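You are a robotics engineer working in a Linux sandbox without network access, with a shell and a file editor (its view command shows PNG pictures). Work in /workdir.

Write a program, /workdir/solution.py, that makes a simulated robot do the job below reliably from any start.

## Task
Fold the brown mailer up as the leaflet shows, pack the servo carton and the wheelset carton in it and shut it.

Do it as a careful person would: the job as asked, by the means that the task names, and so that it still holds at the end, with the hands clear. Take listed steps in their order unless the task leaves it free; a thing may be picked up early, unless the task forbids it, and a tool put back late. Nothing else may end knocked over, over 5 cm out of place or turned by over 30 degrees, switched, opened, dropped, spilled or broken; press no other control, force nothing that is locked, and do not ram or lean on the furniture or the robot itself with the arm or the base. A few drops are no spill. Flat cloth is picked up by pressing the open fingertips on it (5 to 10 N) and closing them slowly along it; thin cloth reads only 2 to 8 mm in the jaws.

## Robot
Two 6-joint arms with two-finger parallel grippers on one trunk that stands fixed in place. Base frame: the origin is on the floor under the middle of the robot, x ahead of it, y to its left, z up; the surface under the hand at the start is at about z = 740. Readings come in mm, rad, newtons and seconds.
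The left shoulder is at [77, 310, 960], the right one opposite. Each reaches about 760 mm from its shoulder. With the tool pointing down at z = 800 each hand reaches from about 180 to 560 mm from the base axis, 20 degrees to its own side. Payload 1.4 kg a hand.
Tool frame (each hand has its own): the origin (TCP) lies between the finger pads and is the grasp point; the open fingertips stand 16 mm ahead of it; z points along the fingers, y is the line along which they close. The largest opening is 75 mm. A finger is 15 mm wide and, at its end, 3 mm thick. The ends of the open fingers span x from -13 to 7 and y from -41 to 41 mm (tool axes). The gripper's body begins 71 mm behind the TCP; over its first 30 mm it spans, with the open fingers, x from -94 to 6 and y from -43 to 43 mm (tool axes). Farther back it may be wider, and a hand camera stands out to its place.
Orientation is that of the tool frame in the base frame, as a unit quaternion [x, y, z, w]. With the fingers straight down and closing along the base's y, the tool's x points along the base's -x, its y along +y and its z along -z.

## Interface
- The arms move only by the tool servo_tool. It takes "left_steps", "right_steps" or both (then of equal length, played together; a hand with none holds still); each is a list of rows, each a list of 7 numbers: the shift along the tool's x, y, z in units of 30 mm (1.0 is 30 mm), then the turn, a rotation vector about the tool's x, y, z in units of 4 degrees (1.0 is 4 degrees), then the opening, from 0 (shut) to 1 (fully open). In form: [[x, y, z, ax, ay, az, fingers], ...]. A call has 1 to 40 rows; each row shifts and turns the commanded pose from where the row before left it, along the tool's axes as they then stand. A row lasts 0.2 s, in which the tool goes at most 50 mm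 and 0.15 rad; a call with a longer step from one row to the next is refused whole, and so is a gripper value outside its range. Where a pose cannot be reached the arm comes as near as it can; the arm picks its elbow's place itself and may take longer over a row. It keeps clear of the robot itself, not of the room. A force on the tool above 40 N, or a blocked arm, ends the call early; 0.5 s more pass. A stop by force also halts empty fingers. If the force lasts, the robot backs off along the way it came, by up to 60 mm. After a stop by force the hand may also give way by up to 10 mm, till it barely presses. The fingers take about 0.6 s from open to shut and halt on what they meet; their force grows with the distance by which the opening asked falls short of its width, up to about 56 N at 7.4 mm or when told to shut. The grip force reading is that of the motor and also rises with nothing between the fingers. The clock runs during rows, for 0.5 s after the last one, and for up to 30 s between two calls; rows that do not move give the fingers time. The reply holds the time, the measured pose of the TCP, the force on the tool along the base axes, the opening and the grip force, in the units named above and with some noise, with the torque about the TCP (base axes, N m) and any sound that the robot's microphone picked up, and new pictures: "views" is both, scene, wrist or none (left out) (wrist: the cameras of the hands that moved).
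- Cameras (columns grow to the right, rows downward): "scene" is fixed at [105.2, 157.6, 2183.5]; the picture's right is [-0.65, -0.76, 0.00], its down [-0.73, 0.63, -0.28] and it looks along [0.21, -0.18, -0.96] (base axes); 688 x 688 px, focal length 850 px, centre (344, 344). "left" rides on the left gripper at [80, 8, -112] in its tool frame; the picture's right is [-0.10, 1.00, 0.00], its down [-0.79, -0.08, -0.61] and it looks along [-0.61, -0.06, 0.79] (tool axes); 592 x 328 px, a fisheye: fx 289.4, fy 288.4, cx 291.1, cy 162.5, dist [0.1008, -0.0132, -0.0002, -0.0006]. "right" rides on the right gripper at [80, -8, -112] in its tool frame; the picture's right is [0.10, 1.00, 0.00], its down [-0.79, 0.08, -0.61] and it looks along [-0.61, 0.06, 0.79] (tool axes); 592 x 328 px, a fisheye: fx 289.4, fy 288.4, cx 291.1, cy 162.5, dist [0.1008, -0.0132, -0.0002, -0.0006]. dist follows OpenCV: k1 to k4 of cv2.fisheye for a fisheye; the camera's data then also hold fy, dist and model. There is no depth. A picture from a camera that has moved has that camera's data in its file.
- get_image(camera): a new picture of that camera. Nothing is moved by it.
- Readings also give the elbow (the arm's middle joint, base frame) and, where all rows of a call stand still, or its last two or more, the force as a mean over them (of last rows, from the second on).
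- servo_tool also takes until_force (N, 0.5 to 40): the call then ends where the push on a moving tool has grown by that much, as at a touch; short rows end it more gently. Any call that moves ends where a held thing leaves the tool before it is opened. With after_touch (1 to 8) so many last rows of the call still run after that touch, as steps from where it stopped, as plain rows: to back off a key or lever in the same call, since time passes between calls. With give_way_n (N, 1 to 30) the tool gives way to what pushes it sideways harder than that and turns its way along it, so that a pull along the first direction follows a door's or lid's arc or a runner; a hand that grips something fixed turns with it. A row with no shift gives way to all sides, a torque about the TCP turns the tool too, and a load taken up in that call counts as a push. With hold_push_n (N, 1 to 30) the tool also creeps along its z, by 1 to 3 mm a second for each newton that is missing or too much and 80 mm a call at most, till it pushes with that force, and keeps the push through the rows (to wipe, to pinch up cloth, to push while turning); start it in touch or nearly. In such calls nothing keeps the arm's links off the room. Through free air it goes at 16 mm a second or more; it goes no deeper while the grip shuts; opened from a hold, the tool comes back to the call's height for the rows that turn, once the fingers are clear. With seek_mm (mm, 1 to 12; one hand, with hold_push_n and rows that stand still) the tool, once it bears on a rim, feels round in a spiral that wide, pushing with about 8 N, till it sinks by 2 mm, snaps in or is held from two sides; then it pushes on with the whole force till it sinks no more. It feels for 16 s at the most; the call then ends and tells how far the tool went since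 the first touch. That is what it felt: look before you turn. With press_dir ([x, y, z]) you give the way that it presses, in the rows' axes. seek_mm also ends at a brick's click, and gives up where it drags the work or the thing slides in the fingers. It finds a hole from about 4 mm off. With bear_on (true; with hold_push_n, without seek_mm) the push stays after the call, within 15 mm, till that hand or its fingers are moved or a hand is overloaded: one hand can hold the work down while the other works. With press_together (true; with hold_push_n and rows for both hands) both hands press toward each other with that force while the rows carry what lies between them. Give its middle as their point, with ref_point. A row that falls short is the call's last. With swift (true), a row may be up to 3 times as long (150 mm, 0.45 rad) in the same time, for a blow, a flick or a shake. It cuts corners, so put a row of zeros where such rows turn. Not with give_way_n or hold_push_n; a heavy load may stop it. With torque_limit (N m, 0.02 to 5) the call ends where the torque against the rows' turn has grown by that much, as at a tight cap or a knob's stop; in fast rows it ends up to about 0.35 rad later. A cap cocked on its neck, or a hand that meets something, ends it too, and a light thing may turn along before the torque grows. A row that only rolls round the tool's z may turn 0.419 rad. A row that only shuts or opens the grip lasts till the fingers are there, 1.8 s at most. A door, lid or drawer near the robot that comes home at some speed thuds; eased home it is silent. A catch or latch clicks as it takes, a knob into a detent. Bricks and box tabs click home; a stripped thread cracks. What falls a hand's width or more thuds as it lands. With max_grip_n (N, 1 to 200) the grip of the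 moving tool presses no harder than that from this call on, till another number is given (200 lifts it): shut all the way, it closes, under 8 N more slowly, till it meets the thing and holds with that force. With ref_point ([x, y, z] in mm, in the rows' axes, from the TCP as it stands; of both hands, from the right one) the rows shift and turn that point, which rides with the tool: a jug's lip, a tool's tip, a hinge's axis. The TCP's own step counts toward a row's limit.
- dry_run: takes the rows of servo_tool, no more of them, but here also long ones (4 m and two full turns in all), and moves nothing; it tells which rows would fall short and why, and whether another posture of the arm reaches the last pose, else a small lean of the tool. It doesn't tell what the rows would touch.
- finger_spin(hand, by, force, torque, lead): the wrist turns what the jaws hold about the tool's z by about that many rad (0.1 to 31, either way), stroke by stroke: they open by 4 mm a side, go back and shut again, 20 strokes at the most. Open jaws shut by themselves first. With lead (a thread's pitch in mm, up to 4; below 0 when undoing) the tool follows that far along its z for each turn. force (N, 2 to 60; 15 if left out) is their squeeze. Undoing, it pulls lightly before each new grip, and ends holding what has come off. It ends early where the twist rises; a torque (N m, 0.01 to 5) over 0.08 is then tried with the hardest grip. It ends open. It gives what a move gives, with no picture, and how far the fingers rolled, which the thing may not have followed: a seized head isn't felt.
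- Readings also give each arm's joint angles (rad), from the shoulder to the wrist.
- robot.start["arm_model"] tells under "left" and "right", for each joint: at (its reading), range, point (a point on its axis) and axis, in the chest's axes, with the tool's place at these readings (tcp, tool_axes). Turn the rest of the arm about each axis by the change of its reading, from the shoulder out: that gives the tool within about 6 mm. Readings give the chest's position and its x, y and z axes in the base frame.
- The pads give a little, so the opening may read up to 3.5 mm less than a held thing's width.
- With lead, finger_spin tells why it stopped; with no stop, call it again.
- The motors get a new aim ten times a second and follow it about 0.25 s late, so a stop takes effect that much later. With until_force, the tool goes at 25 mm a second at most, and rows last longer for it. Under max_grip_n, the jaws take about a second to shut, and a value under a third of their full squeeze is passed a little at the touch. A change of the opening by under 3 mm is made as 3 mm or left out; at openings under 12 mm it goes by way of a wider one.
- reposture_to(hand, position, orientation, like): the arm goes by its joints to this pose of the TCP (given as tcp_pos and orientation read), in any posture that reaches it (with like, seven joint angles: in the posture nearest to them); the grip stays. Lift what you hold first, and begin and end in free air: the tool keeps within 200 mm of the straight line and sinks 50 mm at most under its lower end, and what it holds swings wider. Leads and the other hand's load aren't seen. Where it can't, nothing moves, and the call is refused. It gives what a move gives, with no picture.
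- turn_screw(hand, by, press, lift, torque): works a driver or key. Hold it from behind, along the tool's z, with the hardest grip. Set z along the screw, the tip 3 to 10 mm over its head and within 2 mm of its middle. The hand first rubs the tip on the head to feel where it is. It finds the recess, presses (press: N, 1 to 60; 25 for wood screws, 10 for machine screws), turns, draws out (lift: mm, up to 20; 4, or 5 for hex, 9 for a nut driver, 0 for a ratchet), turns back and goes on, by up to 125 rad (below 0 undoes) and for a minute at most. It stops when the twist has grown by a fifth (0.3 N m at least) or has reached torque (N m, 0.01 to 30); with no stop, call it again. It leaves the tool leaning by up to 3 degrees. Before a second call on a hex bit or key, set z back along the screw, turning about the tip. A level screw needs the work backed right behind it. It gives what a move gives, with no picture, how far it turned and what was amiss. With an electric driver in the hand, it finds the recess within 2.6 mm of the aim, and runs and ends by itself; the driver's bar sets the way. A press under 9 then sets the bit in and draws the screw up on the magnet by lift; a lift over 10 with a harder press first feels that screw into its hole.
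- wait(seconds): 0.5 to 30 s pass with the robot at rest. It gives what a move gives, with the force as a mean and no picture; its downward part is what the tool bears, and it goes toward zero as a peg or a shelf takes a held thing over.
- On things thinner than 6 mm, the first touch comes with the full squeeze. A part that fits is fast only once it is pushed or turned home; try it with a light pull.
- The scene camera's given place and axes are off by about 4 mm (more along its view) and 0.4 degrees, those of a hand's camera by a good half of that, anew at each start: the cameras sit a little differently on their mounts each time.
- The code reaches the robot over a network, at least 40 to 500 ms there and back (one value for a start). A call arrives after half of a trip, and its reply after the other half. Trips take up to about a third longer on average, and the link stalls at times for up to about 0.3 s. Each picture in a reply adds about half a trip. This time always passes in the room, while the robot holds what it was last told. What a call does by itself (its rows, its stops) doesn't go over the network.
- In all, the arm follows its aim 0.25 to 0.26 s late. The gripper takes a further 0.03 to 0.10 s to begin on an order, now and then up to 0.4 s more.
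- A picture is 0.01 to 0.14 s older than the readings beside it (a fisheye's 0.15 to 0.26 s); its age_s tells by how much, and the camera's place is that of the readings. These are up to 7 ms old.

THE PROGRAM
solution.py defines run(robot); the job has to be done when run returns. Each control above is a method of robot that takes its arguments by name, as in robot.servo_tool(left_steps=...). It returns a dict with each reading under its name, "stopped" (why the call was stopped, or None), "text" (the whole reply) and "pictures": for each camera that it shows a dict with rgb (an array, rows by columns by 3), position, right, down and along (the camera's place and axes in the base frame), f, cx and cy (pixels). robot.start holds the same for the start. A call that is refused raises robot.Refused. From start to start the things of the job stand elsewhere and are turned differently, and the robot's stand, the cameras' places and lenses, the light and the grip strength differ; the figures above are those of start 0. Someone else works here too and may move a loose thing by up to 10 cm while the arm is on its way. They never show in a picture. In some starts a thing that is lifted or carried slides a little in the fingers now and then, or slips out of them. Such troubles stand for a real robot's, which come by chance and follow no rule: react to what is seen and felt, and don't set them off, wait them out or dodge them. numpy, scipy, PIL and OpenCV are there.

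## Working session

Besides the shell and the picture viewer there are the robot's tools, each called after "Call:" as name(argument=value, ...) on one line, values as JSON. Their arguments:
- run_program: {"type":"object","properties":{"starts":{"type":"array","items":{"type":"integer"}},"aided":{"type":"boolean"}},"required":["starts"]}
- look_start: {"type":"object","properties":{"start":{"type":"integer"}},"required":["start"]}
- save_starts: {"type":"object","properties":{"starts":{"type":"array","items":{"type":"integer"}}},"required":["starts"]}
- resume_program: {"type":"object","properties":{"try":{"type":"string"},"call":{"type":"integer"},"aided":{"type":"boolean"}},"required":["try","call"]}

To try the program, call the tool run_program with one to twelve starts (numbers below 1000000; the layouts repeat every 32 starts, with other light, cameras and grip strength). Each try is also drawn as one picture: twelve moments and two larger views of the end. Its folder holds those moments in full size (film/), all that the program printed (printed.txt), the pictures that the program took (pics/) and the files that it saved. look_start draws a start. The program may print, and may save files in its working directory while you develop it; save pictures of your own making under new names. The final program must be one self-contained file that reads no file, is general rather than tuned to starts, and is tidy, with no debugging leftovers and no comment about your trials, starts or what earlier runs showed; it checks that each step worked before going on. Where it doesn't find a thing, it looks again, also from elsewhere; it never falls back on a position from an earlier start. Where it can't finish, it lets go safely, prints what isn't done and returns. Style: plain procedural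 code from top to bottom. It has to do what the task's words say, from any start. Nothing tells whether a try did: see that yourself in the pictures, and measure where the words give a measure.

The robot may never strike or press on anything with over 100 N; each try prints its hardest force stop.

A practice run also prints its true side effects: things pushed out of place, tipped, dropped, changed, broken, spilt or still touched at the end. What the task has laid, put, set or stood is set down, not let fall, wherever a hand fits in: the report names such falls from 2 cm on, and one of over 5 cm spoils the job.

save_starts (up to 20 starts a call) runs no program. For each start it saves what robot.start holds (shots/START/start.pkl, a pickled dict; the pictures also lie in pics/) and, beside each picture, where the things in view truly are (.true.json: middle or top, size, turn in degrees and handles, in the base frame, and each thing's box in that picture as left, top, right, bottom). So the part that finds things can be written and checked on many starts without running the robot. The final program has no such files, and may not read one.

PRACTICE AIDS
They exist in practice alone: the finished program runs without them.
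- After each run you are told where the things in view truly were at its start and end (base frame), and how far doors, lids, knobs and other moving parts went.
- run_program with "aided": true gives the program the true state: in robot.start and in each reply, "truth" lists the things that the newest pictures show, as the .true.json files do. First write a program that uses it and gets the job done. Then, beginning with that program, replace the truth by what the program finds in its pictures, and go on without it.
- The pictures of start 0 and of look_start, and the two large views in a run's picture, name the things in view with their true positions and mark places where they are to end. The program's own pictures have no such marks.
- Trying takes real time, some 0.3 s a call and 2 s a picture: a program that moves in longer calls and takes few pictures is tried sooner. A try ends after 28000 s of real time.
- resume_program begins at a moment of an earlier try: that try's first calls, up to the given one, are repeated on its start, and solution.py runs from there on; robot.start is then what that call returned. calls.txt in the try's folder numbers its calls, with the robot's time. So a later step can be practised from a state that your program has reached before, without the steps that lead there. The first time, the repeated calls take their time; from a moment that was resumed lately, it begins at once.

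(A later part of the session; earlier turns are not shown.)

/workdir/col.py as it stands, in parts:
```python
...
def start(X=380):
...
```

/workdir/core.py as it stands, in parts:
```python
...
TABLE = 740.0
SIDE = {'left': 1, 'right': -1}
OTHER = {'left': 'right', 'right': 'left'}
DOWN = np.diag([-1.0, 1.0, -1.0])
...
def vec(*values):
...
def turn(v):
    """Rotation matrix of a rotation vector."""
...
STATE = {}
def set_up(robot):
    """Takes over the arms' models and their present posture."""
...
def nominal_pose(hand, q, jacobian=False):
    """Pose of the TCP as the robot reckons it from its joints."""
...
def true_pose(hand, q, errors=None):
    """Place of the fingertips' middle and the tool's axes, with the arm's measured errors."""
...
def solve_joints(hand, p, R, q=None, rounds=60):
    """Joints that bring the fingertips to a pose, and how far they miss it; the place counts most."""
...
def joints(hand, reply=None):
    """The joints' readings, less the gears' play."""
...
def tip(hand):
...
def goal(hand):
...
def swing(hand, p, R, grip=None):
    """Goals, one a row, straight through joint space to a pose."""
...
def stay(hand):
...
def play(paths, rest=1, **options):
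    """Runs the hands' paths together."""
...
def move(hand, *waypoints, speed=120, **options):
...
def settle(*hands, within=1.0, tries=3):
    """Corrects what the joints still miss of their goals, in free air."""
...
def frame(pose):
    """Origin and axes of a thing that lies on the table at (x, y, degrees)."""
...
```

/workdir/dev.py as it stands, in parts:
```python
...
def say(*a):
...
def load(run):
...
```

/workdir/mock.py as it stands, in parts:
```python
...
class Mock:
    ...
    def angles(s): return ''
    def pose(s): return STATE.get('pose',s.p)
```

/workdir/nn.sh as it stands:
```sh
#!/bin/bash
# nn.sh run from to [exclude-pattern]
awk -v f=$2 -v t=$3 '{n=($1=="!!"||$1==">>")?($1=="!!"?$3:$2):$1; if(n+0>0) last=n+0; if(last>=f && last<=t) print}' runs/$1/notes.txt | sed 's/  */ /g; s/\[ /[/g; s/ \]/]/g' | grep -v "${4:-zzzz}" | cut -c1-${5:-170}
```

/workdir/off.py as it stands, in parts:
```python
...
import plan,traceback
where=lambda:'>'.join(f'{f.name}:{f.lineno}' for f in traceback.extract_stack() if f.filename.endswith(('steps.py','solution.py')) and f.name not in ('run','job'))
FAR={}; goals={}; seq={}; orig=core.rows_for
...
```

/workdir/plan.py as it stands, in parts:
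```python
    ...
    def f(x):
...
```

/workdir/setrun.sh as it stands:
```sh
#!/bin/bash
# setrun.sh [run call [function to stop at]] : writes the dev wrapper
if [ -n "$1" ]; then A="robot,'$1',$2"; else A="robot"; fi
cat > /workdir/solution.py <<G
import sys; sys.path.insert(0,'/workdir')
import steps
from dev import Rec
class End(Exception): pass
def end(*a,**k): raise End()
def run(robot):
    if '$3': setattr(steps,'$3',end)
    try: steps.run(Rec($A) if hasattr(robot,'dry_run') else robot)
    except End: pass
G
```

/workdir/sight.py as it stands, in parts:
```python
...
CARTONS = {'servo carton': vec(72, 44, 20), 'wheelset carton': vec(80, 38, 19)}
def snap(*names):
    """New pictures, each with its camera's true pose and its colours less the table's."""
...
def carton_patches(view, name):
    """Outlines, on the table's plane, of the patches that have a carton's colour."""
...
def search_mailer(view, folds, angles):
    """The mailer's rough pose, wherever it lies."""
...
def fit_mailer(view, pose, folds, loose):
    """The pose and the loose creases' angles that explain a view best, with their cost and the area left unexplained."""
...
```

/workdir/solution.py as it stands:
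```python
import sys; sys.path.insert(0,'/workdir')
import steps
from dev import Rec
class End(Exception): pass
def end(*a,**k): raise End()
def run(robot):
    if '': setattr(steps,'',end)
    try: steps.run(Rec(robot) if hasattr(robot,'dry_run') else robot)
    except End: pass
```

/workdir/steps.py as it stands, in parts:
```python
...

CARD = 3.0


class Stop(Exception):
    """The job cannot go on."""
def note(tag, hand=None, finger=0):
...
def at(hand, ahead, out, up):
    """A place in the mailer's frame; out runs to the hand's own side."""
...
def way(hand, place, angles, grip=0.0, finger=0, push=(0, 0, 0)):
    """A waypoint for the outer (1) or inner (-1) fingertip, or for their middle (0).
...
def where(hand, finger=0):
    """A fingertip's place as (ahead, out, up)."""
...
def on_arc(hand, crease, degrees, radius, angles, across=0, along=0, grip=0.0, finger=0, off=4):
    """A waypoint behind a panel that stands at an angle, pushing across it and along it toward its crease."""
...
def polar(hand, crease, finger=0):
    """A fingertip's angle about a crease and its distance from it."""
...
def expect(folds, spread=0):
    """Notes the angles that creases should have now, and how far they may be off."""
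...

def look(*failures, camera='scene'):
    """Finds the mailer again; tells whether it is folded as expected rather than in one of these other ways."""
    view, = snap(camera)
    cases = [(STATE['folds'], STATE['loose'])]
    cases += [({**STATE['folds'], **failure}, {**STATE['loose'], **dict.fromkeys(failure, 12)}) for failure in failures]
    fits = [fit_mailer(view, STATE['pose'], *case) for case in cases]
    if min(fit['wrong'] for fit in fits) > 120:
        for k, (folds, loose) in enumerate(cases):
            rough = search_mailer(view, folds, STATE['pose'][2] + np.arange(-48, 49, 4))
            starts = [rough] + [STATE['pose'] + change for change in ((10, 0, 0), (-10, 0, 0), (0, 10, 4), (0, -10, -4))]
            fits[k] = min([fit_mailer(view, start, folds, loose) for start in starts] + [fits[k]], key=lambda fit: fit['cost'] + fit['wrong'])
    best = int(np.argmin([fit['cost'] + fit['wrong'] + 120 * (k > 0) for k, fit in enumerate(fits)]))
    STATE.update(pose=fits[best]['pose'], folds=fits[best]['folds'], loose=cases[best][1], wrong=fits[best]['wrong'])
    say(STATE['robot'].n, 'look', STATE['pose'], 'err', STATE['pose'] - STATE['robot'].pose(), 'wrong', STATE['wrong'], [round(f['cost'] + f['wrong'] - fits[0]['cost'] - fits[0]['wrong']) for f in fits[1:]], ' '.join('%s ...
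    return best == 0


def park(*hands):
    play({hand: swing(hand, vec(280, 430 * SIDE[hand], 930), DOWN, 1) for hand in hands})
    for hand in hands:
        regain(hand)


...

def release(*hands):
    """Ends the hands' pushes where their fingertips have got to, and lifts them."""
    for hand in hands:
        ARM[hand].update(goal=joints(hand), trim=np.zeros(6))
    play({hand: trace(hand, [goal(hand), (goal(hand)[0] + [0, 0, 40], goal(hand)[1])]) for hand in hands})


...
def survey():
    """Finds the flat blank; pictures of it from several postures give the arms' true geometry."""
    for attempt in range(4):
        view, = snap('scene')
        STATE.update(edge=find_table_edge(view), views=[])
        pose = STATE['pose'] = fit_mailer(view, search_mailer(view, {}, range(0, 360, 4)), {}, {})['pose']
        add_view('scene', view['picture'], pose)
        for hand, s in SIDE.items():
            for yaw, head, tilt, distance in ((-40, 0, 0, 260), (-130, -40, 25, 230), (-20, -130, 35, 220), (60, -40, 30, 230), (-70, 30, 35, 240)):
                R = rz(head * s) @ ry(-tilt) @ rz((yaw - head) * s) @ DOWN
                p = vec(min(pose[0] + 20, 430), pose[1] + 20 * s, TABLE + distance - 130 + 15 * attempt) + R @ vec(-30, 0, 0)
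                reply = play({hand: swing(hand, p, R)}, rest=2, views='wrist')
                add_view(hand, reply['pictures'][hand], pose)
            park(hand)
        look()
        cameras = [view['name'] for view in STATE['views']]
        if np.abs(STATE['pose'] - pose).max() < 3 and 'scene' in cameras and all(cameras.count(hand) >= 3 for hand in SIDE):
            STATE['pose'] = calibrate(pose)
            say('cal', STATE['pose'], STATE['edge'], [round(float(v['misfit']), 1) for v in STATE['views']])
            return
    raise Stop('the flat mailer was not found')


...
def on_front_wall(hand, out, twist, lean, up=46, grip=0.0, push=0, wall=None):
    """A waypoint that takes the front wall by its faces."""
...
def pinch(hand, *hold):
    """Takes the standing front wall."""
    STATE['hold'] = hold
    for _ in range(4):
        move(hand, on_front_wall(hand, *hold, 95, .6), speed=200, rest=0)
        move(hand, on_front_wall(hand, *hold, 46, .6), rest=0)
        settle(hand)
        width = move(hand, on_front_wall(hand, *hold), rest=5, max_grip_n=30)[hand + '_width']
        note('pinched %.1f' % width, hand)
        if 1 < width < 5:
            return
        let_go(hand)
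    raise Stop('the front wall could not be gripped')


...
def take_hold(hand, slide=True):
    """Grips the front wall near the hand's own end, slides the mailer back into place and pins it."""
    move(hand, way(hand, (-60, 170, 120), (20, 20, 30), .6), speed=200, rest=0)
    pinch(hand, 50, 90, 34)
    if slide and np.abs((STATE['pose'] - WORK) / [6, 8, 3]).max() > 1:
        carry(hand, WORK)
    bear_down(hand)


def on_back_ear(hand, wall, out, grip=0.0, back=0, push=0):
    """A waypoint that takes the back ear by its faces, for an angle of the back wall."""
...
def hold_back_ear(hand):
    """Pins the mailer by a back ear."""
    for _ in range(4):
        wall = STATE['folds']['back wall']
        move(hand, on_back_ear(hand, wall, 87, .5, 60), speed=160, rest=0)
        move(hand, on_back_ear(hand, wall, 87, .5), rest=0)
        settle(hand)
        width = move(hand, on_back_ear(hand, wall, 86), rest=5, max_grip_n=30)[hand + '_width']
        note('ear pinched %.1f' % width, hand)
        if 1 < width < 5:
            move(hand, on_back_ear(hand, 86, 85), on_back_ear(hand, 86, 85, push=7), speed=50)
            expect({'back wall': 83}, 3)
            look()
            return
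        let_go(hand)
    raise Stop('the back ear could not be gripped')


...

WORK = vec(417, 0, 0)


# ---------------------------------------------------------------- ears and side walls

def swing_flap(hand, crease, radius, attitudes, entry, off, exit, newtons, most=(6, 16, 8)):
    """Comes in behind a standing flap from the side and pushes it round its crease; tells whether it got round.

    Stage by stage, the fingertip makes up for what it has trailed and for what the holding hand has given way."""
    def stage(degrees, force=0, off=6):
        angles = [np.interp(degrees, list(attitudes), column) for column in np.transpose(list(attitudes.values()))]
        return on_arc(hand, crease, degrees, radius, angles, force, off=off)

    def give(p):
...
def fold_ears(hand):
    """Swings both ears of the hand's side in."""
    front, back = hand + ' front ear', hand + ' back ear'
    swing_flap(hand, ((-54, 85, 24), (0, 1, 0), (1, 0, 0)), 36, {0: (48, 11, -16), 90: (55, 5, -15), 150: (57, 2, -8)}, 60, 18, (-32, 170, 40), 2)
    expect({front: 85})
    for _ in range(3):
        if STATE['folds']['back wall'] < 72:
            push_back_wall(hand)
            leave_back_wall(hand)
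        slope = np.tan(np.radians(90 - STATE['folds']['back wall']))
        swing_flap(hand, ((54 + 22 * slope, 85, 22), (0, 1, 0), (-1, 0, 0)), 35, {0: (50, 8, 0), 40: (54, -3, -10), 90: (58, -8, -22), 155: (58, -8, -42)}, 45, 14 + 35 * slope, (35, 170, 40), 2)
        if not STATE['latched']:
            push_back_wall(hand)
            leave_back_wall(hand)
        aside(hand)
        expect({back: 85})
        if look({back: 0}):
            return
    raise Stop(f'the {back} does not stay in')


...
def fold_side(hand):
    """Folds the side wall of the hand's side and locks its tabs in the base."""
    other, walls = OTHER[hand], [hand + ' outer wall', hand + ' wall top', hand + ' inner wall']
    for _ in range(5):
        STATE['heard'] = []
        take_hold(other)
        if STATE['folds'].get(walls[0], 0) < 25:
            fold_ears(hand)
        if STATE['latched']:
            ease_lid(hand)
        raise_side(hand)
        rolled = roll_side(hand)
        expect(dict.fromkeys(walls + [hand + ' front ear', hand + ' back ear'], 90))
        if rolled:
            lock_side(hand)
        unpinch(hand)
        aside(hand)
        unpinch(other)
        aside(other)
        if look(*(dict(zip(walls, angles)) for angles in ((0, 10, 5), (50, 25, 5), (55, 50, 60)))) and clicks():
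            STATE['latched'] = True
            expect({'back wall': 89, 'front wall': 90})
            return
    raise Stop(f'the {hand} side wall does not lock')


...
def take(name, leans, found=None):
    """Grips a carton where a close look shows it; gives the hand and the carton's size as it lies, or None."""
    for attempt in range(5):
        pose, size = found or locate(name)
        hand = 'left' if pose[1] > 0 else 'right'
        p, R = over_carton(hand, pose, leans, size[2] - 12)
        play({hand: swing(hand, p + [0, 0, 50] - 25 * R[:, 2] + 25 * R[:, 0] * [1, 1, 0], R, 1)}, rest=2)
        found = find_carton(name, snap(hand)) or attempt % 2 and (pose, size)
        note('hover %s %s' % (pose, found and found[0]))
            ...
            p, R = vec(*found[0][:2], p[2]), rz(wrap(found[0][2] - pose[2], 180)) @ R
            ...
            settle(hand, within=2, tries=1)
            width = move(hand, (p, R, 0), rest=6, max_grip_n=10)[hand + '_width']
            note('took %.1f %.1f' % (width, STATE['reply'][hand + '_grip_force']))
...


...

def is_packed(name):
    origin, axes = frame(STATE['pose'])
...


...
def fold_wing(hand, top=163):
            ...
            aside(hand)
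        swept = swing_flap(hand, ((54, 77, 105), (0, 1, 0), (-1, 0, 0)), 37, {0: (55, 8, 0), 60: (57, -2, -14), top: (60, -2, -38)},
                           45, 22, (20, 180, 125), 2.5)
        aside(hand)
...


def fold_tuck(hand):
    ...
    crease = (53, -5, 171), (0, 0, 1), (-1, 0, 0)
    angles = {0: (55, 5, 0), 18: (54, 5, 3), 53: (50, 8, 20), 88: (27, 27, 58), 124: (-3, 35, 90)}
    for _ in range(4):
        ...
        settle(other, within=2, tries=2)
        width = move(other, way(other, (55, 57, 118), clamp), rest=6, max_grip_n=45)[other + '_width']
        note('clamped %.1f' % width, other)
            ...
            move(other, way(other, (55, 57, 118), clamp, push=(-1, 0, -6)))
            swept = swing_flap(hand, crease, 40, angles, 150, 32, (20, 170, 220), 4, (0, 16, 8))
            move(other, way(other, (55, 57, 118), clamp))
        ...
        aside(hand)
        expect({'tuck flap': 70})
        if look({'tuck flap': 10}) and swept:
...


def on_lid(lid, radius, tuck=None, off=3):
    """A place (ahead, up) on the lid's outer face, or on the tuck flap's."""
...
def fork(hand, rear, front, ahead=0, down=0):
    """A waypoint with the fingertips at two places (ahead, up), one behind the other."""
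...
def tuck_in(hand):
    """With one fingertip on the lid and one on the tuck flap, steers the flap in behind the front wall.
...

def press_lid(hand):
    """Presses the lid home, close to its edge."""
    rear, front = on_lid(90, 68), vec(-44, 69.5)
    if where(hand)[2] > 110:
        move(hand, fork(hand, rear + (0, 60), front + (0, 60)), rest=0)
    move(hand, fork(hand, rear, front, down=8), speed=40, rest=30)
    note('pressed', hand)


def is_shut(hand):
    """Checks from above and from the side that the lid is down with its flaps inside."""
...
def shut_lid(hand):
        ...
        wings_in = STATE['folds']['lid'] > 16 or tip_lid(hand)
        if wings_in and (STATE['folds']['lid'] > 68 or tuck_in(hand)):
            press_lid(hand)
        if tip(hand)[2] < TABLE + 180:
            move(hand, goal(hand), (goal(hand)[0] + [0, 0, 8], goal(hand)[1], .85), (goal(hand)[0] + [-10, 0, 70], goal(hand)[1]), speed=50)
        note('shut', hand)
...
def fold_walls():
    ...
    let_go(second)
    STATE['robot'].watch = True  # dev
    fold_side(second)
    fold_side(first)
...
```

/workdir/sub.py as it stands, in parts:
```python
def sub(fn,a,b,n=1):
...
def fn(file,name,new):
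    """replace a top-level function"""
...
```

View /workdir/v/a.png

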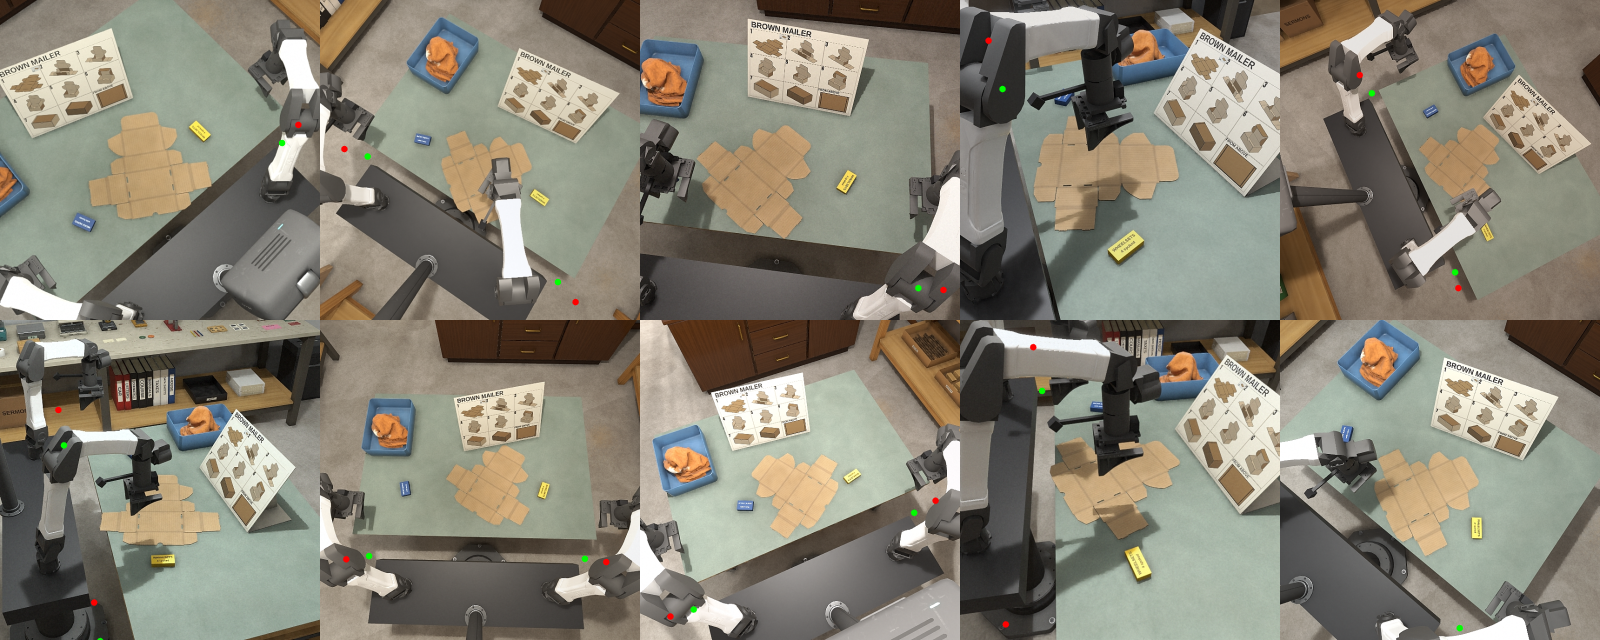

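```bash
cd /workdir && python3 - <<'E'
import dev,numpy as np,core,steps,pickle
from core import *
class R: pass
rb=R(); rb.start=pickle.load(open('shots/0/start.pkl','rb')); set_up(rb)
cams=[np.array(pickle.load(open(f'shots/{s}/start.pkl','rb'))['pictures']['scene']['position']) for s in range(32)]
def hidden(hand,p,Rm,pts):
    q,miss=solve_joints(hand,p,Rm); tcp,Rt,ax,P=nominal_pose(hand,q,True)
    chain=[P[1],P[2],P[3],P[4],P[5],tcp-Rt[:,2]*60]
    S=np.vstack([np.linspace(a,b,8) for a,b in zip(chain,chain[1:])])
    out=[]
    for c in cams:
        d=pts-c; d/=np.linalg.norm(d,axis=1)[:,None]
        dist=np.linalg.norm(np.cross((S-c)[:,None],d[None]),axis=2).min(0)
        out.append((dist<58).mean())
    return np.array(out),np.degrees(q).round(),miss
box=np.array([(x,y,z) for x in np.linspace(363,471,5) for y in np.linspace(-88,88,7) for z in (745,805)])
flat=np.array([(x,y,742) for x in np.linspace(220,600,9) for y in np.linspace(-280,280,11)])
for p in ((280,-430),(200,-500),(170,-520),(130,-520),(150,-560)):
    b,q,m=hidden('right',vec(*p,930),DOWN,box); f,_,_=hidden('right',vec(*p,930),DOWN,flat)
    print(p,q,round(m,1),'box',{s:float(round(b[s],2)) for s in range(32) if b[s]>0},'flat',{s:float(round(f[s],2)) for s in range(32) if f[s]>.04})
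E
./nn.sh 056_start13 535 551 "zzz" 120 | sed 's/|.*//' | head -30; python3 sheet.py 056_start13 535 549 s 5 538,539,540,541,543
```

```text
(280, -430) [-26.   5. 107.  68.  90. -26.] 0.0 box {8: 1.0, 18: 1.0, 21: 0.71, 26: 0.9} flat {8: 0.87, 18: 0.52, 21: 0.42, 26: 0.64}
(200, -500) [-47.   1. 112.  68.  90. -47.] 0.0 box {8: 0.17, 18: 0.16} flat {8: 0.41, 18: 0.34, 21: 0.22, 26: 0.09}
(170, -520) [-55.  -0. 113.  68.  90. -55.] 0.0 box {} flat {8: 0.23, 18: 0.22, 21: 0.14}
(130, -520) [-63.  -5. 117.  68.  90. -63.] 0.0 box {} flat {8: 0.06, 18: 0.12, 21: 0.06}
(150, -560) [-63.   5. 107.  68.  90. -63.] 0.0 box {} flat {8: 0.09, 18: 0.14, 21: 0.08}
535 look [422.2 0.2 0.6] err [-3.8 -3.8 -0.4] wrong 0 [] l=0 rlw=1 
540 993 20 polar 32 42 short [-4.4 -13.8 -5.1] lead [-3. -9.6 -3.6] give [0.1 0.4 0.7]
541 994 40 polar 36 42 short [-4.7 -2. -3.2] lead [-6. -11. -5.8] give [0.2 0.3 0.7]
542 ~ RLW=-1
542 995 61 polar 48 41 short [-3.2 3.3 -0.1] lead [-6. -8.7 -5.8] give [-0.4 -0.3 0.1]
543 996 81 polar 74 41 short [-4. -0.6 3.5] lead [-6. -9.1 -3.3] give [-0.5 -0.1 0.1]
544 997 101 polar 87 39 short [-1.3 4.3 2.4] lead [-6. -6.1 -1.6] give [-0.5 0.1 0.1]
545 ~ RLW=-4
545 999 122 polar 103 35 short [3.8 5.7 -0.] lead [-3.4 -2.1 -1.7] give [-0.1 0.2 0.5]
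546 ~ RLW=-8 L=-4
546 1000 142 polar 131 29 short [8. -1. 0.7] lead [2.2 -2.8 -1.2] give [-0.2 -0.8 0.4]
547 ~ RLW=-10
547 1001 163 polar 157 32 short [5. -3.6 2.2] lead [5.7 -5.4 0.3] give [-0.5 -0.7 0.4]
548 1008 flap polar 160 33 r [42.6 46.2 106.3] f [-0.2 -0.8 -0.3]
549 ~ RLW=-1 L=-1
551 look [425.4 0.2 -0.1] err [-0.6 -3.8 -1.1] wrong 1 [-446] l=0 rlw=-1 
```

View /workdir/v/a.png

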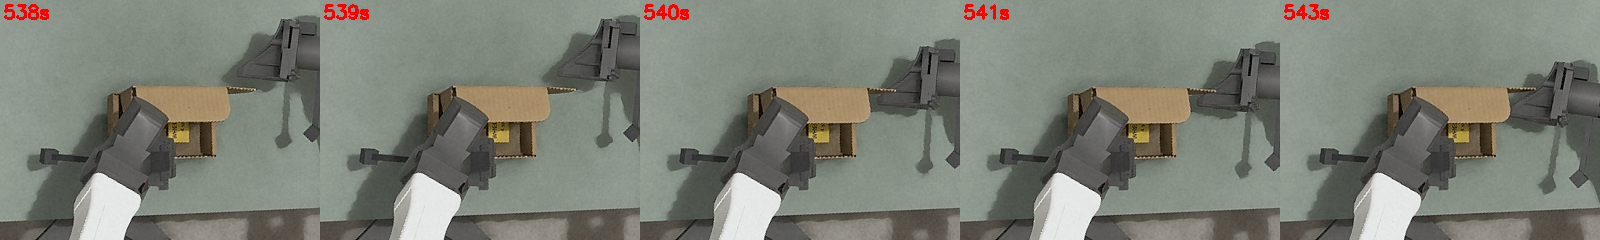

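```bash
cd /workdir && cp steps.py steps056.py && cp core.py core056.py && cat sub.py && python3 - <<'E'
from sub import *
F='steps.py'
sub(F,"vec(280, 430 * SIDE[hand], 930)","vec(140, 535 * SIDE[hand], 930)")
fn(F,'look','''def look(*failures, camera='scene'):
    """Finds the mailer again; tells whether it is folded as expected rather than in one of these other ways."""
    view, = snap(camera)
    cases = [(STATE['folds'], STATE['loose'])]
    cases += [({**STATE['folds'], **failure}, {**STATE['loose'], **dict.fromkeys(failure, 12)}) for failure in failures]
    fits = [fit_mailer(view, STATE['pose'], *case) for case in cases]
    if min(fit['wrong'] for fit in fits) > 120:
        for k, (folds, loose) in enumerate(cases):
            rough = search_mailer(view, folds, STATE['pose'][2] + np.arange(-48, 49, 4))
            starts = [STATE['pose'] + change for change in ((10, 0, 0), (-10, 0, 0), (0, 10, 4), (0, -10, -4))]
            starts += [rough] * int(np.linalg.norm((rough - STATE['pose'])[:2]) < 180)
            fits[k] = min([fit_mailer(view, start, folds, loose) for start in starts] + [fits[k]], key=lambda fit: fit['cost'] + fit['wrong'])
    best = int(np.argmin([fit['cost'] + fit['wrong'] + 120 * (k > 0) for k, fit in enumerate(fits)]))
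    STATE.update(pose=fits[best]['pose'], folds=fits[best]['folds'], loose=cases[best][1])
    say(STATE['robot'].n, 'look', STATE['pose'], 'err', STATE['pose'] - STATE['robot'].pose(), 'cost', round(fits[best]['cost']), 'wrong', fits[best]['wrong'], [round(f['cost'] + f['wrong'] - fits[0]['cost'] - fits[0]['wrong']) for f in fits[1:]], ' '.join('%s=%.0f' % (''.join(w[0] for w in n.split()), STATE['folds'][n]) for n in STATE['loose']), '|', STATE['robot'].angles())
    if np.abs((STATE['pose'] - WORK)[:2] / [190, 300]).max() > 1:
        raise Stop('the mailer has got out of reach')
    return best == 0
''')
sub(F,'''def release(*hands):''','''def grasp(hand, waypoint, newtons):
    """Shuts the fingers at a waypoint and waits till they bear; gives their opening."""
    reply = move(hand, waypoint, rest=5, max_grip_n=newtons)
    for _ in range(3):
        if reply[hand + '_grip_force'] < newtons / 3:
            reply = play({hand: stay(hand)}, rest=2)
    return reply[hand + '_width']


def release(*hands):''')
sub(F,"move(hand, on_front_wall(hand, *hold), rest=5, max_grip_n=30)[hand + '_width']","grasp(hand, on_front_wall(hand, *hold), 30)")
sub(F,"move(hand, on_back_ear(hand, wall, 86), rest=5, max_grip_n=30)[hand + '_width']","grasp(hand, on_back_ear(hand, wall, 86), 30)")
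sub(F,"move(hand, (p, R, 0), rest=6, max_grip_n=10)[hand + '_width']","grasp(hand, (p, R, 0), 10)")
sub(F,"move(other, way(other, (55, 57, 118), clamp), rest=6, max_grip_n=45)[other + '_width']","grasp(other, way(other, (55, 57, 118), clamp), 45)")
sub(F,"\n\nWORK = vec(417, 0, 0)\n","")
sub(F,"CARD = 3.0\n","CARD = 3.0\nWORK = vec(417, 0, 0)                               # the box's pose for folding its sides and lid\n")
fn(F,'swing_flap','''def swing_flap(hand, crease, course, entry, off, exit, newtons, inward=6):
    """Comes in behind a standing flap from the side and pushes it round its crease; tells whether it got round.

    The course gives radius, tilt, lean and twist for angles of the flap. Stage by stage, the fingertip makes up
    for what it has trailed and for what the holding hand has given way."""
    def setting(degrees):
        return [np.interp(degrees, list(course), column) for column in np.transpose(list(course.values()))]

    def stage(degrees, force=0, off=6):
        radius, *angles = setting(degrees)
        return on_arc(hand, crease, degrees, radius, angles, force, off=off)

    def give(p):
        now, axes_now = true_pose(other, joints(other))
        return now + axes_now @ axes.T @ (p - start) - p

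    other, top = OTHER[hand], max(course)
    p, R = stage(0, off=off)[:2]
    move(hand, (p + at(hand, 0, entry, 0) - at(hand, 0, 0, 0), R, 0), speed=160, rest=0)
    move(hand, stage(0, off=off), stage(0, off=min(off - 4, 15)), rest=0)
    settle(hand, within=3, tries=2)
    start, axes = true_pose(other, joints(other))
    flat, up = (at(hand, *direction) - at(hand, 0, 0, 0) for direction in crease[1:])
    hinge, lead, degrees, lag = np.cross(flat, up), np.zeros(3), 0, 0
    for _ in range(14):
        degrees = min(degrees + np.clip(32 - lag, 2, top / 7.9), top)
        p, R, grip, push = stage(degrees, min(newtons, degrees / 6))
        flap = turn(hinge * np.radians(degrees)) @ np.transpose([flat, up, hinge])
        move(hand, (p + give(p) + flap @ lead, R, grip, push), speed=70)
        short = (p + give(p) - tip(hand)) @ flap
        lag = np.degrees(np.arctan2(short[1], setting(degrees)[0] - short[0]))
        lead = np.clip(lead + .7 * short, (-inward, -16, -8), (10, 16, 8))
        note('%d polar %.0f %.0f short %s lag %.0f lead %s give %s' % (degrees, *polar(hand, crease), short, lag, lead, give(p) @ flap))
        if degrees == top:
            break
    move(hand, (p + give(p) + flap @ lead, R, grip, push), rest=30)
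    note('flap polar %.0f %.0f' % polar(hand, crease), hand)
    swept = degrees == top and np.abs((p + give(p) - tip(hand)) @ flap).max() < 15 and np.linalg.norm(give(p)) < 20
    move(hand, stage(degrees - 25), stage(min(degrees - 30, 80), off=10), (at(hand, *exit), stage(60)[1]))
    return swept
''')
sub(F,"36, {0: (48, 11, -16), 90: (55, 5, -15), 150: (57, 2, -8)}, 60,","\n               {0: (36, 48, 11, -16), 90: (36, 55, 5, -15), 150: (36, 57, 2, -8)}, 60,")
sub(F,"35, {0: (50, 8, 0), 40: (54, -3, -10), 90: (58, -8, -22), 155: (58, -8, -42)}, 45,","\n                   {0: (35, 50, 8, 0), 40: (35, 54, -3, -10), 90: (35, 58, -8, -22), 155: (35, 58, -8, -42)},\n                   45,")
sub(F,"""((54, 77, 105), (0, 1, 0), (-1, 0, 0)), 37, {0: (55, 8, 0), 60: (57, -2, -14), top: (60, -2, -38)},
                           45,""","""((54, 77, 110), (0, 1, 0), (-1, 0, 0)),
                           {0: (35, 55, 8, 0), 60: (37, 57, -2, -14), top: (37, 60, -2, -38)}, 45,""")
sub(F,"angles = {0: (55, 5, 0), 18: (54, 5, 3), 53: (50, 8, 20), 88: (27, 27, 58), 124: (-3, 35, 90)}","course = {0: (48, 55, 5, 0), 18: (48, 54, 5, 3), 53: (44, 50, 8, 20), 88: (40, 27, 27, 58), 116: (40, 3, 33, 83)}")
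sub(F,"swing_flap(hand, crease, 40, angles, 150, 32, (20, 170, 220), 4, (0, 16, 8))","swing_flap(hand, crease, course, 150, 32, (20, 170, 220), 4, inward=0)")
sub(F,"expect({'tuck flap': 70})","expect({'tuck flap': 65})")
fn(F,'is_packed','''def shows_inside(name, camera):
    """Whether a new picture shows a carton's top within the box's walls."""
    (view,), (origin, axes) = snap(camera), frame(STATE['pose'])
    eye = view['camera'][0]
    share = 1 - (CARD + CARTONS[name][2]) / (eye[2] - TABLE)
    middles = [(eye[:2] + (patch.mean(0) - eye[:2]) * share - origin[:2]) @ axes[:2, :2] for patch in carton_patches(view, name)]
    say('packed', camera, middles)
    return any(abs(ahead) < 54 and abs(out) < 80 for ahead, out in middles)


def is_packed(name, hand):
    """Looks into the box from above and, failing that, with the hand's camera."""
    look()
    if shows_inside(name, 'scene') and not STATE.get('test'):
        return True
    play({hand: swing(hand, *way(hand, (-15, 70, 170), (0, 0, 90), 1)[:3])}, rest=3)
    inside = shows_inside(name, hand)
    park(hand)
    return inside
''')
sub(F,"""            park(hand)
            look()
            if is_packed(name):""","""            park(hand)
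            if is_packed(name, hand):""")
fn(F,'tuck_in','''def tuck_in(hand, bend):
    """With one fingertip on the lid and one on the tuck flap, steers the flap in behind the front wall.

    The less the flap is bent on the way, the better it holds the lid. The hand makes up for what it has trailed."""
    start, lead = STATE['folds']['lid'] - 1, np.zeros(3)
    front = on_lid(start, 34, 47)
    move(hand, fork(hand, front + (62, 42), front + (0, 34)), speed=160, rest=0, max_grip_n=200)
    move(hand, fork(hand, front + (62, 0), front), speed=70)
    settle(hand, within=2, tries=2)
    note('astride', hand, -1)
    for lid, tuck, gap, ahead in ((start + 2, 85, 10, 1), (start / 2 + 23, 100, 5, 1.5), (44, 107, 3, 2), (45, bend - 5, 3, 2),
                                  (48, bend, 3, 2.5), (56, bend, 3, 3), (64, bend - 7, 3, 3), (67, 98, 3, 0)):
        p, R, grip, push = fork(hand, on_lid(lid, 72, off=gap), on_lid(lid, 34 if ahead else 28, tuck, 2), ahead, 3)
        move(hand, (p + lead, R, grip, push), speed=40)
        lead = np.clip(lead + (.3 if gap > 3 else .7) * (p - tip(hand)) * [1, 0, 1], -15, 15)
        note('fork %d %d w %.0f/%.0f short %s lead %s %s' % (lid, tuck, STATE['reply'][hand + '_width'], grip * 75, p - tip(hand), lead, STATE['robot'].pose()), hand, -1)
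        if np.linalg.norm(p - tip(hand)) > 22:
            return False
    return True
''')
fn(F,'press_lid','''def press_lid(hand):
    """Presses the lid home with the rear fingertip; the other one stays clear of the flap."""
    if where(hand)[2] > 150:
        move(hand, fork(hand, vec(-14, 130), vec(-84, 125)), rest=0)
    for lid, up, newtons in ((71, 84, 2), (80, 85, 3), (90, 84, 4), (90, 84, 8)):
        move(hand, fork(hand, on_lid(lid, 74), vec(-86, up), down=newtons), speed=40)
        note('down %d' % lid, hand, 1)
    play({hand: stay(hand)}, rest=30)
    note('pressed', hand, 1)
''')
sub(F,"""    for _ in range(5):
        look()
        play({other: swing(other, *way(other, (-20, 200, 130)""","""    for bend in (117, 122, 125, 128, 128):
        look()
        play({other: swing(other, *way(other, (-20, 200, 130)""")
sub(F,"or tuck_in(hand)):","or tuck_in(hand, bend)):")
sub(F,"(goal(hand)[0] + [0, 0, 8], goal(hand)[1], .85)","(goal(hand)[0] + [0, 0, 8], goal(hand)[1], .95)")
E
sed -i 's/ $//' steps.py; grep -n "wrong'\]" steps.py | head; cat off.py | head -60; for a in "395,34,-73 - 417,0,0"; do python3 off.py $a | grep "REACH\|BODY\|GAP\|STOP\|Done\|Error\|Stop" | head -30; done
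```

```text
def sub(fn,a,b,n=1):
    s=open(fn).read(); assert s.count(a)>=1,(fn,a); assert n==0 or s.count(a)==n,(fn,a,s.count(a)); open(fn,'w').write(s.replace(a,b))
def fn(file,name,new):
    """replace a top-level function"""
    import re
    s=open(file).read(); m=re.search(r'^def %s\(.*?(?=^\S)'%name,s+'\nX',re.S|re.M); assert m,name
    open(file,'w').write(s[:m.start()]+(new.strip('\n')+'\n\n\n' if new.strip() else '')+s[m.end():])
70:    if min(fit['wrong'] for fit in fits) > 120:
75:            fits[k] = min([fit_mailer(view, start, folds, loose) for start in starts] + [fits[k]], key=lambda fit: fit['cost'] + fit['wrong'])
76:    best = int(np.argmin([fit['cost'] + fit['wrong'] + 120 * (k > 0) for k, fit in enumerate(fits)]))
78:    say(STATE['robot'].n, 'look', STATE['pose'], 'err', STATE['pose'] - STATE['robot'].pose(), 'cost', round(fits[best]['cost']), 'wrong', fits[best]['wrong'], [round(f['cost'] + f['wrong'] - fits[0]['cost'] - fits[0]['wrong']) for f in fits[1:]], ' '.join('%s=%.0f' % (''.join(w[0] for w in n.split()), STATE['folds'][n]) for n in STATE['loose']), '|', STATE['robot'].angles())
import os,sys,mock,core,dev,selfc,numpy as np
os.makedirs('/tmp/off',exist_ok=True); os.chdir('/tmp/off')
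import plan,traceback
where=lambda:'>'.join(f'{f.name}:{f.lineno}' for f in traceback.extract_stack() if f.filename.endswith(('steps.py','solution.py')) and f.name not in ('run','job'))
FAR={}; goals={}; seq={}; orig=core.rows_for
def rows_for(hand,path):
    out=[]; seq[hand]=[]; goals[hand]=[e[:2] for e in path]
    for e in path: out+=orig(hand,[e]); seq[hand].append((core.ARM[hand]['aim'],e[1]))
    return out
core.rows_for=rows_for
servo=mock.Mock.servo_tool
def servo_tool(s,**k):
    if seq:
        n=max(map(len,seq.values())); get=lambda h,i:seq[h][i] if h in seq else (core.ARM[h]['aim'],core.ARM[h]['grip'])
        g=min((*selfc.gap(*get('left',i),*get('right',i)),i) for i in range(n))
        if g[0]<15: dev.say(s.n+1,'GAP',where(),g[0],g[1],f'row {g[2]}/{n}')
        for h in seq:
            B=np.array([selfc.balls(h,*a) for a in seq[h]]); x=(B[...,0]-selfc.RAD)[(np.abs(B[...,1])<170)&(B[...,2]<1000)]
            if len(x) and x.min()<165: dev.say(s.n+1,'BODY',h,x.min())
        for h in seq:
            for i,(q,g) in enumerate(goals[h]):
                p,R=core.true_pose(h,q); P=plan.shape(h,round(g,1))@R.T+p; P=P[P[:,2]<core.TABLE+150]
                if len(P) and P[:,0].max()>555:
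                    b=P[P[:,0].argmax()]; k_=where().split('>')[-2:]; k_=h[0]+' '+'>'.join(k_)
                    if b[0]>FAR.get(k_,[0])[0]: FAR[k_]=b-[0,0,core.TABLE]
        m_=core.STATE.pop('miss',0)
        if m_>2.5 and len(sys.argv)>3: dev.say(s.n+1,'REACH',where().split('>',1)[-1],'+'.join(h[0] for h in seq),round(m_),*[np.degrees(max((g[0] for g in goals[h]),key=lambda q:(np.maximum(core.ARM[h]['limits'][:,0]+[0,0,.52,0,0,0]-q,q-core.ARM[h]['limits'][:,1])).max())).round().astype(int) for h in seq])
        hits={}; o,A=core.frame(core.STATE.get('pose',s.p)); placed=core.fold_up(core.STATE.get('folds',{}))
        Rs=np.array([placed[n][0] for n in plan.NAMES]); ts=np.array([placed[n][1] for n in plan.NAMES])
        for h in seq:
            for i,(q,g) in enumerate(goals[h]):
                p,R=core.true_pose(h,q); L=plan.shape(h,round(g,1)); B=selfc.balls(h,q,g); kk=selfc.FR>0
                P=(np.vstack([L@R.T+p,B[kk]])-o)@A; rad=np.r_[np.zeros(len(L)),selfc.RAD[kk]+6]; back=np.r_[-L[:,2],np.full(kk.sum(),300)]
                X=np.einsum('pnj,pjk->pnk',P[None]-ts[:,None],Rs); ij=np.clip(X[...,:2]+350.5,0,699).astype(int)
                D=np.hypot(plan.MAPS[np.arange(len(Rs))[:,None],ij[...,0],ij[...,1]],np.maximum(np.abs(X[...,2]-1.5)-1.5,0))-rad
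                D=np.vstack([D,P[:,2]-rad])
                for part,m,lim in (('fin',(back>30)&(back<86),2),('body',(back>=86)&(back<300),7),('arm',back==300,12)):
                    for j in np.nonzero(D[:,m].min(1)<lim)[0]:
                        key=f'{h[0]}.{part}:{(plan.AB+["T"])[j]}'; hits[key]=min(hits.get(key,(99,0)),(round(D[j,m].min()),i))
        if hits: dev.say(s.n+1,'HIT',where(),' '.join(f'{a}{b[0]}@{b[1]}/{n}' for a,b in hits.items()))
        seq.clear()
    return servo(s,**k)
mock.Mock.servo_tool=servo_tool
import steps,solution
if len(sys.argv)>3: steps.WORK=core.vec(*map(float,sys.argv[3].split(',')))
a=sys.argv[1].split(',') if len(sys.argv)>1 else [385]
m=mock.Mock(10,[float(x) for x in a]+[0]*(3-len(a)))
steps.survey=lambda:core.STATE.update(pose=m.p)
steps.look=lambda *a,**k:True
steps.is_packed=lambda n:True
def take(name,lean,found=None):
    h='left' if name[0]=='s' else 'right'; size=steps.CARTONS[name]; pose=found[0] if found else core.vec(480,300*core.SIDE[h],40)
    core.play({h:core.swing(h,*steps.over_carton(h,pose,lean,85),1)}); core.move(h,(*steps.over_carton(h,pose,lean,8),size[1]/75)); return h,size
steps.take=take
drag=steps.drag
steps.drag=lambda t:(drag(t),core.STATE.update(pose=m.p))
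solution.run(m)
print(''.join(l for l in open('notes.txt') if any(w in l for w in ('MISS','GAP','BODY','HIT','STOP','REACH')) or sys.argv[2:3]==['all'])); print('t',m.t)

for k,v in FAR.items(): print('FAR',k,v.round())
Stopped, because the front wall could not be gripped. Not done: the mailer is not folded up; the servo carton is not packed; the wheelset carton is not packed; the lid is not shut.
72 REACH turn_square:398>pinch:314>let_go:388>aside:91 l 39 [ 14  64  32  86  66 -38]
81 REACH turn_square:398>pinch:314>let_go:388>aside:91 l 39 [ 14  64  32  86  66 -38]
90 REACH turn_square:398>pinch:314>let_go:388>aside:91 l 39 [ 14  64  32  86  66 -38]
99 REACH turn_square:398>pinch:314>let_go:388>aside:91 l 39 [ 14  64  32  86  66 -38]
STOP the front wall could not be gripped
102 REACH aside:91 l 34 [ 12  62  32  84  67 -85]
```

```bash
cd /workdir && grep -n "width\|grip_force" mock.py; sed -i 's/steps.is_packed=lambda n:True/steps.shows_inside=lambda n,c:c!="scene"/' off.py
```

```text
11:            q=np.zeros(7); q[JOINTS]=ARM[h]['goal']; r[h+'_joint angles']=q; r[h+'_width']=max(75*ARM[h]['grip'],{30:3,45:3,10:10,8:10,35:10}.get(getattr(s,'g',0),0))
```

```bash
cd /workdir && sed -n 1,40p mock.py | cut -c1-220; sed -i "11s/\$/; r[h+'_grip_force']=30/" mock.py; python3 off.py 395,34,-73 - 417,0,0 > /tmp/off.txt 2>&1; grep "REACH\|BODY\|GAP\|STOP\|Done\|Error\|Stop" /tmp/off.txt | cut -c1-170| head -30;  grep "HIT.*\(fold_wing\|fold_tuck\|is_packed\|press_lid\|park\)" /tmp/off.txt | cut -c1-170 | head -40
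```

```text
import pickle,numpy as np,core,dev
from core import *
class Mock:
    """Kinematic stand-in: the joints are where the goals are."""
    class Refused(Exception): pass
    def __init__(s,start=10,pose=(385,0,0)):
        s.start=pickle.load(open(f'/workdir/shots/{start}/start.pkl','rb')); s.n=0; s.p=np.array(pose,float); s.t=0; s.truth={}
    def reply(s):
        r=dict(s.start); s.n+=1; r['stopped']=None; r['text']='heard: click, click'; r['t']=s.t
        for h in SIDE:
            q=np.zeros(7); q[JOINTS]=ARM[h]['goal']; r[h+'_joint angles']=q; r[h+'_width']=max(75*ARM[h]['grip'],{30:3,45:3,10:10,8:10,35:10}.get(getattr(s,'g',0),0))
        return r
    def servo_tool(s,**k): s.g=k.get('max_grip_n',0); s.t+=.2*max(len(v) for n,v in k.items() if 'steps' in n)+.8; return s.reply()
    def wait(s,**k): s.t+=k['seconds']; return s.reply()
    def get_image(s,**k): return {'pictures':s.reply()['pictures']}
    def angles(s): return ''
    def pose(s): return STATE.get('pose',s.p)
Done: the mailer is folded, packed and shut.
283 HIT fold_lid_flaps:946>fold_wing:773>swing_flap:435 l.fin:LLW1@2/3
284 HIT fold_lid_flaps:946>fold_wing:773>swing_flap:444 l.fin:LLW0@0/2
285 HIT fold_lid_flaps:946>fold_wing:773>swing_flap:444 l.fin:LLW0@0/1
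286 HIT fold_lid_flaps:946>fold_wing:773>swing_flap:444 l.fin:LLW0@0/1
287 HIT fold_lid_flaps:946>fold_wing:773>swing_flap:444 l.fin:LLW0@0/1
289 HIT fold_lid_flaps:946>fold_wing:773>swing_flap:444 l.fin:LLW0@0/1
290 HIT fold_lid_flaps:946>fold_wing:773>swing_flap:444 l.fin:LLW0@0/1
291 HIT fold_lid_flaps:946>fold_wing:773>swing_flap:444 l.fin:LLW0@0/1
292 HIT fold_lid_flaps:946>fold_wing:773>swing_flap:451 l.fin:LLW0@0/1
293 HIT fold_lid_flaps:946>fold_wing:773>swing_flap:454 l.fin:LLW0@0/8
300 HIT fold_lid_flaps:947>fold_tuck:790 r.body:RLW6@7/8
301 HIT fold_lid_flaps:947>fold_tuck:792>grasp:97 r.fin:lid0@0/1 r.fin:RLW0@0/1 r.body:RLW7@0/1
302 HIT fold_lid_flaps:947>fold_tuck:796 r.fin:lid0@0/2 r.fin:RLW0@0/2 r.body:RLW7@0/2
304 HIT fold_lid_flaps:947>fold_tuck:797>swing_flap:435 l.fin:TF0@7/8
305 HIT fold_lid_flaps:947>fold_tuck:797>swing_flap:444 l.fin:TF1@0/2
306 HIT fold_lid_flaps:947>fold_tuck:797>swing_flap:444 l.fin:TF0@0/1
307 HIT fold_lid_flaps:947>fold_tuck:797>swing_flap:444 l.fin:TF0@0/2
308 HIT fold_lid_flaps:947>fold_tuck:797>swing_flap:444 l.fin:TF0@0/2
309 HIT fold_lid_flaps:947>fold_tuck:797>swing_flap:444 l.fin:TF0@0/3
310 HIT fold_lid_flaps:947>fold_tuck:797>swing_flap:444 l.fin:TF0@0/3 l.body:TF1@2/3
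311 HIT fold_lid_flaps:947>fold_tuck:797>swing_flap:444 l.fin:TF0@0/4 l.body:TF0@0/4
312 HIT fold_lid_flaps:947>fold_tuck:797>swing_flap:444 l.body:TF0@0/3
313 HIT fold_lid_flaps:947>fold_tuck:797>swing_flap:451 l.body:TF0@0/1
314 HIT fold_lid_flaps:947>fold_tuck:797>swing_flap:454 l.body:TF0@0/16 l.fin:TF0@4/16
315 HIT fold_lid_flaps:947>fold_tuck:798 r.fin:lid0@0/2 r.fin:RLW0@0/2 r.body:RLW7@0/2
316 HIT fold_lid_flaps:947>fold_tuck:799 r.body:RLW6@0/1
322 HIT fold_lid_flaps:948>fold_wing:768>take_hold:348>pinch:307 l.fin:TF1@7/10
330 HIT fold_lid_flaps:948>fold_wing:773>swing_flap:435 r.fin:RLW1@2/3
331 HIT fold_lid_flaps:948>fold_wing:773>swing_flap:444 r.fin:RLW0@0/2
332 HIT fold_lid_flaps:948>fold_wing:773>swing_flap:444 r.fin:RLW0@0/1
333 HIT fold_lid_flaps:948>fold_wing:773>swing_flap:444 r.fin:RLW0@0/1
334 HIT fold_lid_flaps:948>fold_wing:773>swing_flap:444 r.fin:RLW0@0/1
336 HIT fold_lid_flaps:948>fold_wing:773>swing_flap:444 r.fin:RLW0@0/1
337 HIT fold_lid_flaps:948>fold_wing:773>swing_flap:444 r.fin:RLW0@0/1
338 HIT fold_lid_flaps:948>fold_wing:773>swing_flap:444 r.fin:RLW0@0/1
339 HIT fold_lid_flaps:948>fold_wing:773>swing_flap:451 r.fin:RLW0@0/1
340 HIT fold_lid_flaps:948>fold_wing:773>swing_flap:454 r.fin:RLW0@0/8
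343 HIT fold_lid_flaps:948>fold_wing:778>let_go:387>unpinch:324 l.body:LLW6@0/2
371 HIT shut_lid:906>press_lid:879 r.fin:TF0@0/5 r.body:TF0@4/5
372 HIT shut_lid:906>press_lid:879 r.fin:TF0@0/4 r.body:TF0@0/4
```

```bash
cd /workdir && python3 - <<'E'
from sub import *
F='steps.py'
sub(F,"move(hand, way(hand, (-60, 170, 120), (20, 20, 30), .6), speed=200, rest=0)\n    pinch","move(hand, way(hand, (-60, 170, 120), (20, 20, 30), .5), on_front_wall(hand, 105, 90, 34, 95, .5), speed=200, rest=0)\n    pinch")
sub(F,"on_front_wall(hand, *hold, 95, .6)","on_front_wall(hand, *hold, 92, .5)")
sub(F,"on_front_wall(hand, *hold, 46, .6)","on_front_wall(hand, *hold, 46, .5)")
E
sed -i "s/('fin',(back>30)&(back<86),2),('body',(back>=86)&(back<300),7)/('fin',(back>30)\&(back<86),int(os.environ.get('FL',2))),('body',(back>=86)\&(back<300),int(os.environ.get('BL',7)))/" off.py
FL=15 BL=15 python3 off.py 395,34,-73 - 417,0,0 > /tmp/off.txt 2>&1; grep "REACH\|BODY\|GAP\|STOP\|Done\|Error\|Stop" /tmp/off.txt | cut -c1-170| head -30;  grep "HIT.*fold_lid_flaps.*\(take_hold\|let_go\)\|HIT.*is_packed" /tmp/off.txt | cut -c1-170 | head -40
```

```text
Done: the mailer is folded, packed and shut.
256 HIT pack:756>is_packed:735 l.fin:TF7@23/26
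257 HIT pack:756>is_packed:737>park:85 l.fin:TF7@0/26
268 HIT pack:756>is_packed:735 r.fin:TF7@23/26
269 HIT pack:756>is_packed:737>park:85 r.fin:TF7@0/26
273 HIT fold_lid_flaps:946>fold_wing:768>take_hold:348>pinch:308 r.fin:RFE9@1/2 r.fin:ROW11@1/2 r.fin:RWT6@1/2 r.fin:RIW5@1/2
274 HIT fold_lid_flaps:946>fold_wing:768>take_hold:348>pinch:310>grasp:97 r.fin:FW2@0/1 r.fin:RFE9@0/1 r.fin:ROW11@0/1 r.fin:RWT6@0/1 r.fin:RIW5@0/1
275 HIT fold_lid_flaps:946>fold_wing:768>take_hold:351>bear_down:340 r.fin:FW2@0/2 r.fin:RFE9@0/2 r.fin:ROW11@0/2 r.fin:RWT6@0/2 r.fin:RIW5@0/2
289 HIT fold_lid_flaps:946>fold_wing:778>let_go:387>unpinch:321 r.fin:FW2@0/2 r.fin:RFE9@0/2 r.fin:ROW11@0/2 r.fin:RWT6@0/2 r.fin:RIW5@0/2
290 HIT fold_lid_flaps:946>fold_wing:778>let_go:387>unpinch:324 r.fin:FW3@0/2 r.fin:RFE9@0/2 r.fin:ROW10@0/2 r.fin:RWT5@0/2 r.fin:RIW4@1/2
316 HIT fold_lid_flaps:948>fold_wing:768>take_hold:348>pinch:307 l.fin:TF12@1/2 l.fin:LLW15@1/2 l.body:TF12@1/2
317 HIT fold_lid_flaps:948>fold_wing:768>take_hold:348>pinch:308 l.fin:LLW9@0/2 l.body:TF10@0/2 l.fin:LFE9@1/2 l.fin:LOW11@1/2 l.fin:LWT6@1/2 l.fin:LIW5@1/2 l.body:LLW7@1
318 HIT fold_lid_flaps:948>fold_wing:768>take_hold:348>pinch:310>grasp:97 l.fin:FW2@0/1 l.fin:LFE9@0/1 l.fin:LOW11@0/1 l.fin:LWT6@0/1 l.fin:LIW5@0/1 l.body:TF10@0/1 l.bod
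319 HIT fold_lid_flaps:948>fold_wing:768>take_hold:351>bear_down:340 l.fin:FW2@0/2 l.fin:LFE9@0/2 l.fin:LOW11@0/2 l.fin:LWT6@0/2 l.fin:LIW5@0/2 l.body:TF10@0/2 l.body:LLW
333 HIT fold_lid_flaps:948>fold_wing:778>let_go:387>unpinch:321 l.fin:FW2@0/2 l.fin:LFE9@0/2 l.fin:LOW11@0/2 l.fin:LWT6@0/2 l.fin:LIW5@0/2 l.body:TF10@0/2 l.body:LLW7@0/2
334 HIT fold_lid_flaps:948>fold_wing:778>let_go:387>unpinch:324 l.fin:FW3@0/2 l.fin:LFE9@0/2 l.fin:LOW10@0/2 l.fin:LWT5@0/2 l.fin:LIW4@1/2 l.body:TF10@0/2 l.body:LLW6@0/2
335 HIT fold_lid_flaps:948>fold_wing:778>let_go:387>unpinch:325 l.fin:LLW9@0/3 l.body:TF10@0/3 l.body:LLW13@0/3 l.fin:TF12@1/3
336 HIT fold_lid_flaps:948>fold_wing:778>let_go:388>aside:91 l.fin:TF8@1/12
```

```bash
cd /workdir && python3 - <<'E'
from sub import *
F='steps.py'
sub(F,"way(hand, (-15, 70, 170), (0, 0, 90), 1)","way(hand, (-32, 75, 170), (0, 0, 90), 1)")
sub(F,"    STATE['robot'].watch = True  # dev\n","    STATE['robot'].watch = STATE['test'] = True  # dev\n")
E
python3 off.py 395,34,-73 - 417,0,0 > /tmp/off.txt 2>&1; grep "REACH\|BODY\|GAP\|STOP\|Done\|Error\|Stop" /tmp/off.txt | cut -c1-170| head; python3 off.py 395,-34,73 - 417,0,0 > /tmp/off.txt 2>&1; grep "REACH\|BODY\|GAP\|STOP\|Done\|Error\|Stop" /tmp/off.txt | cut -c1-170| head; ./setrun.sh
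```

```text
Done: the mailer is folded, packed and shut.
Done: the mailer is folded, packed and shut.
```

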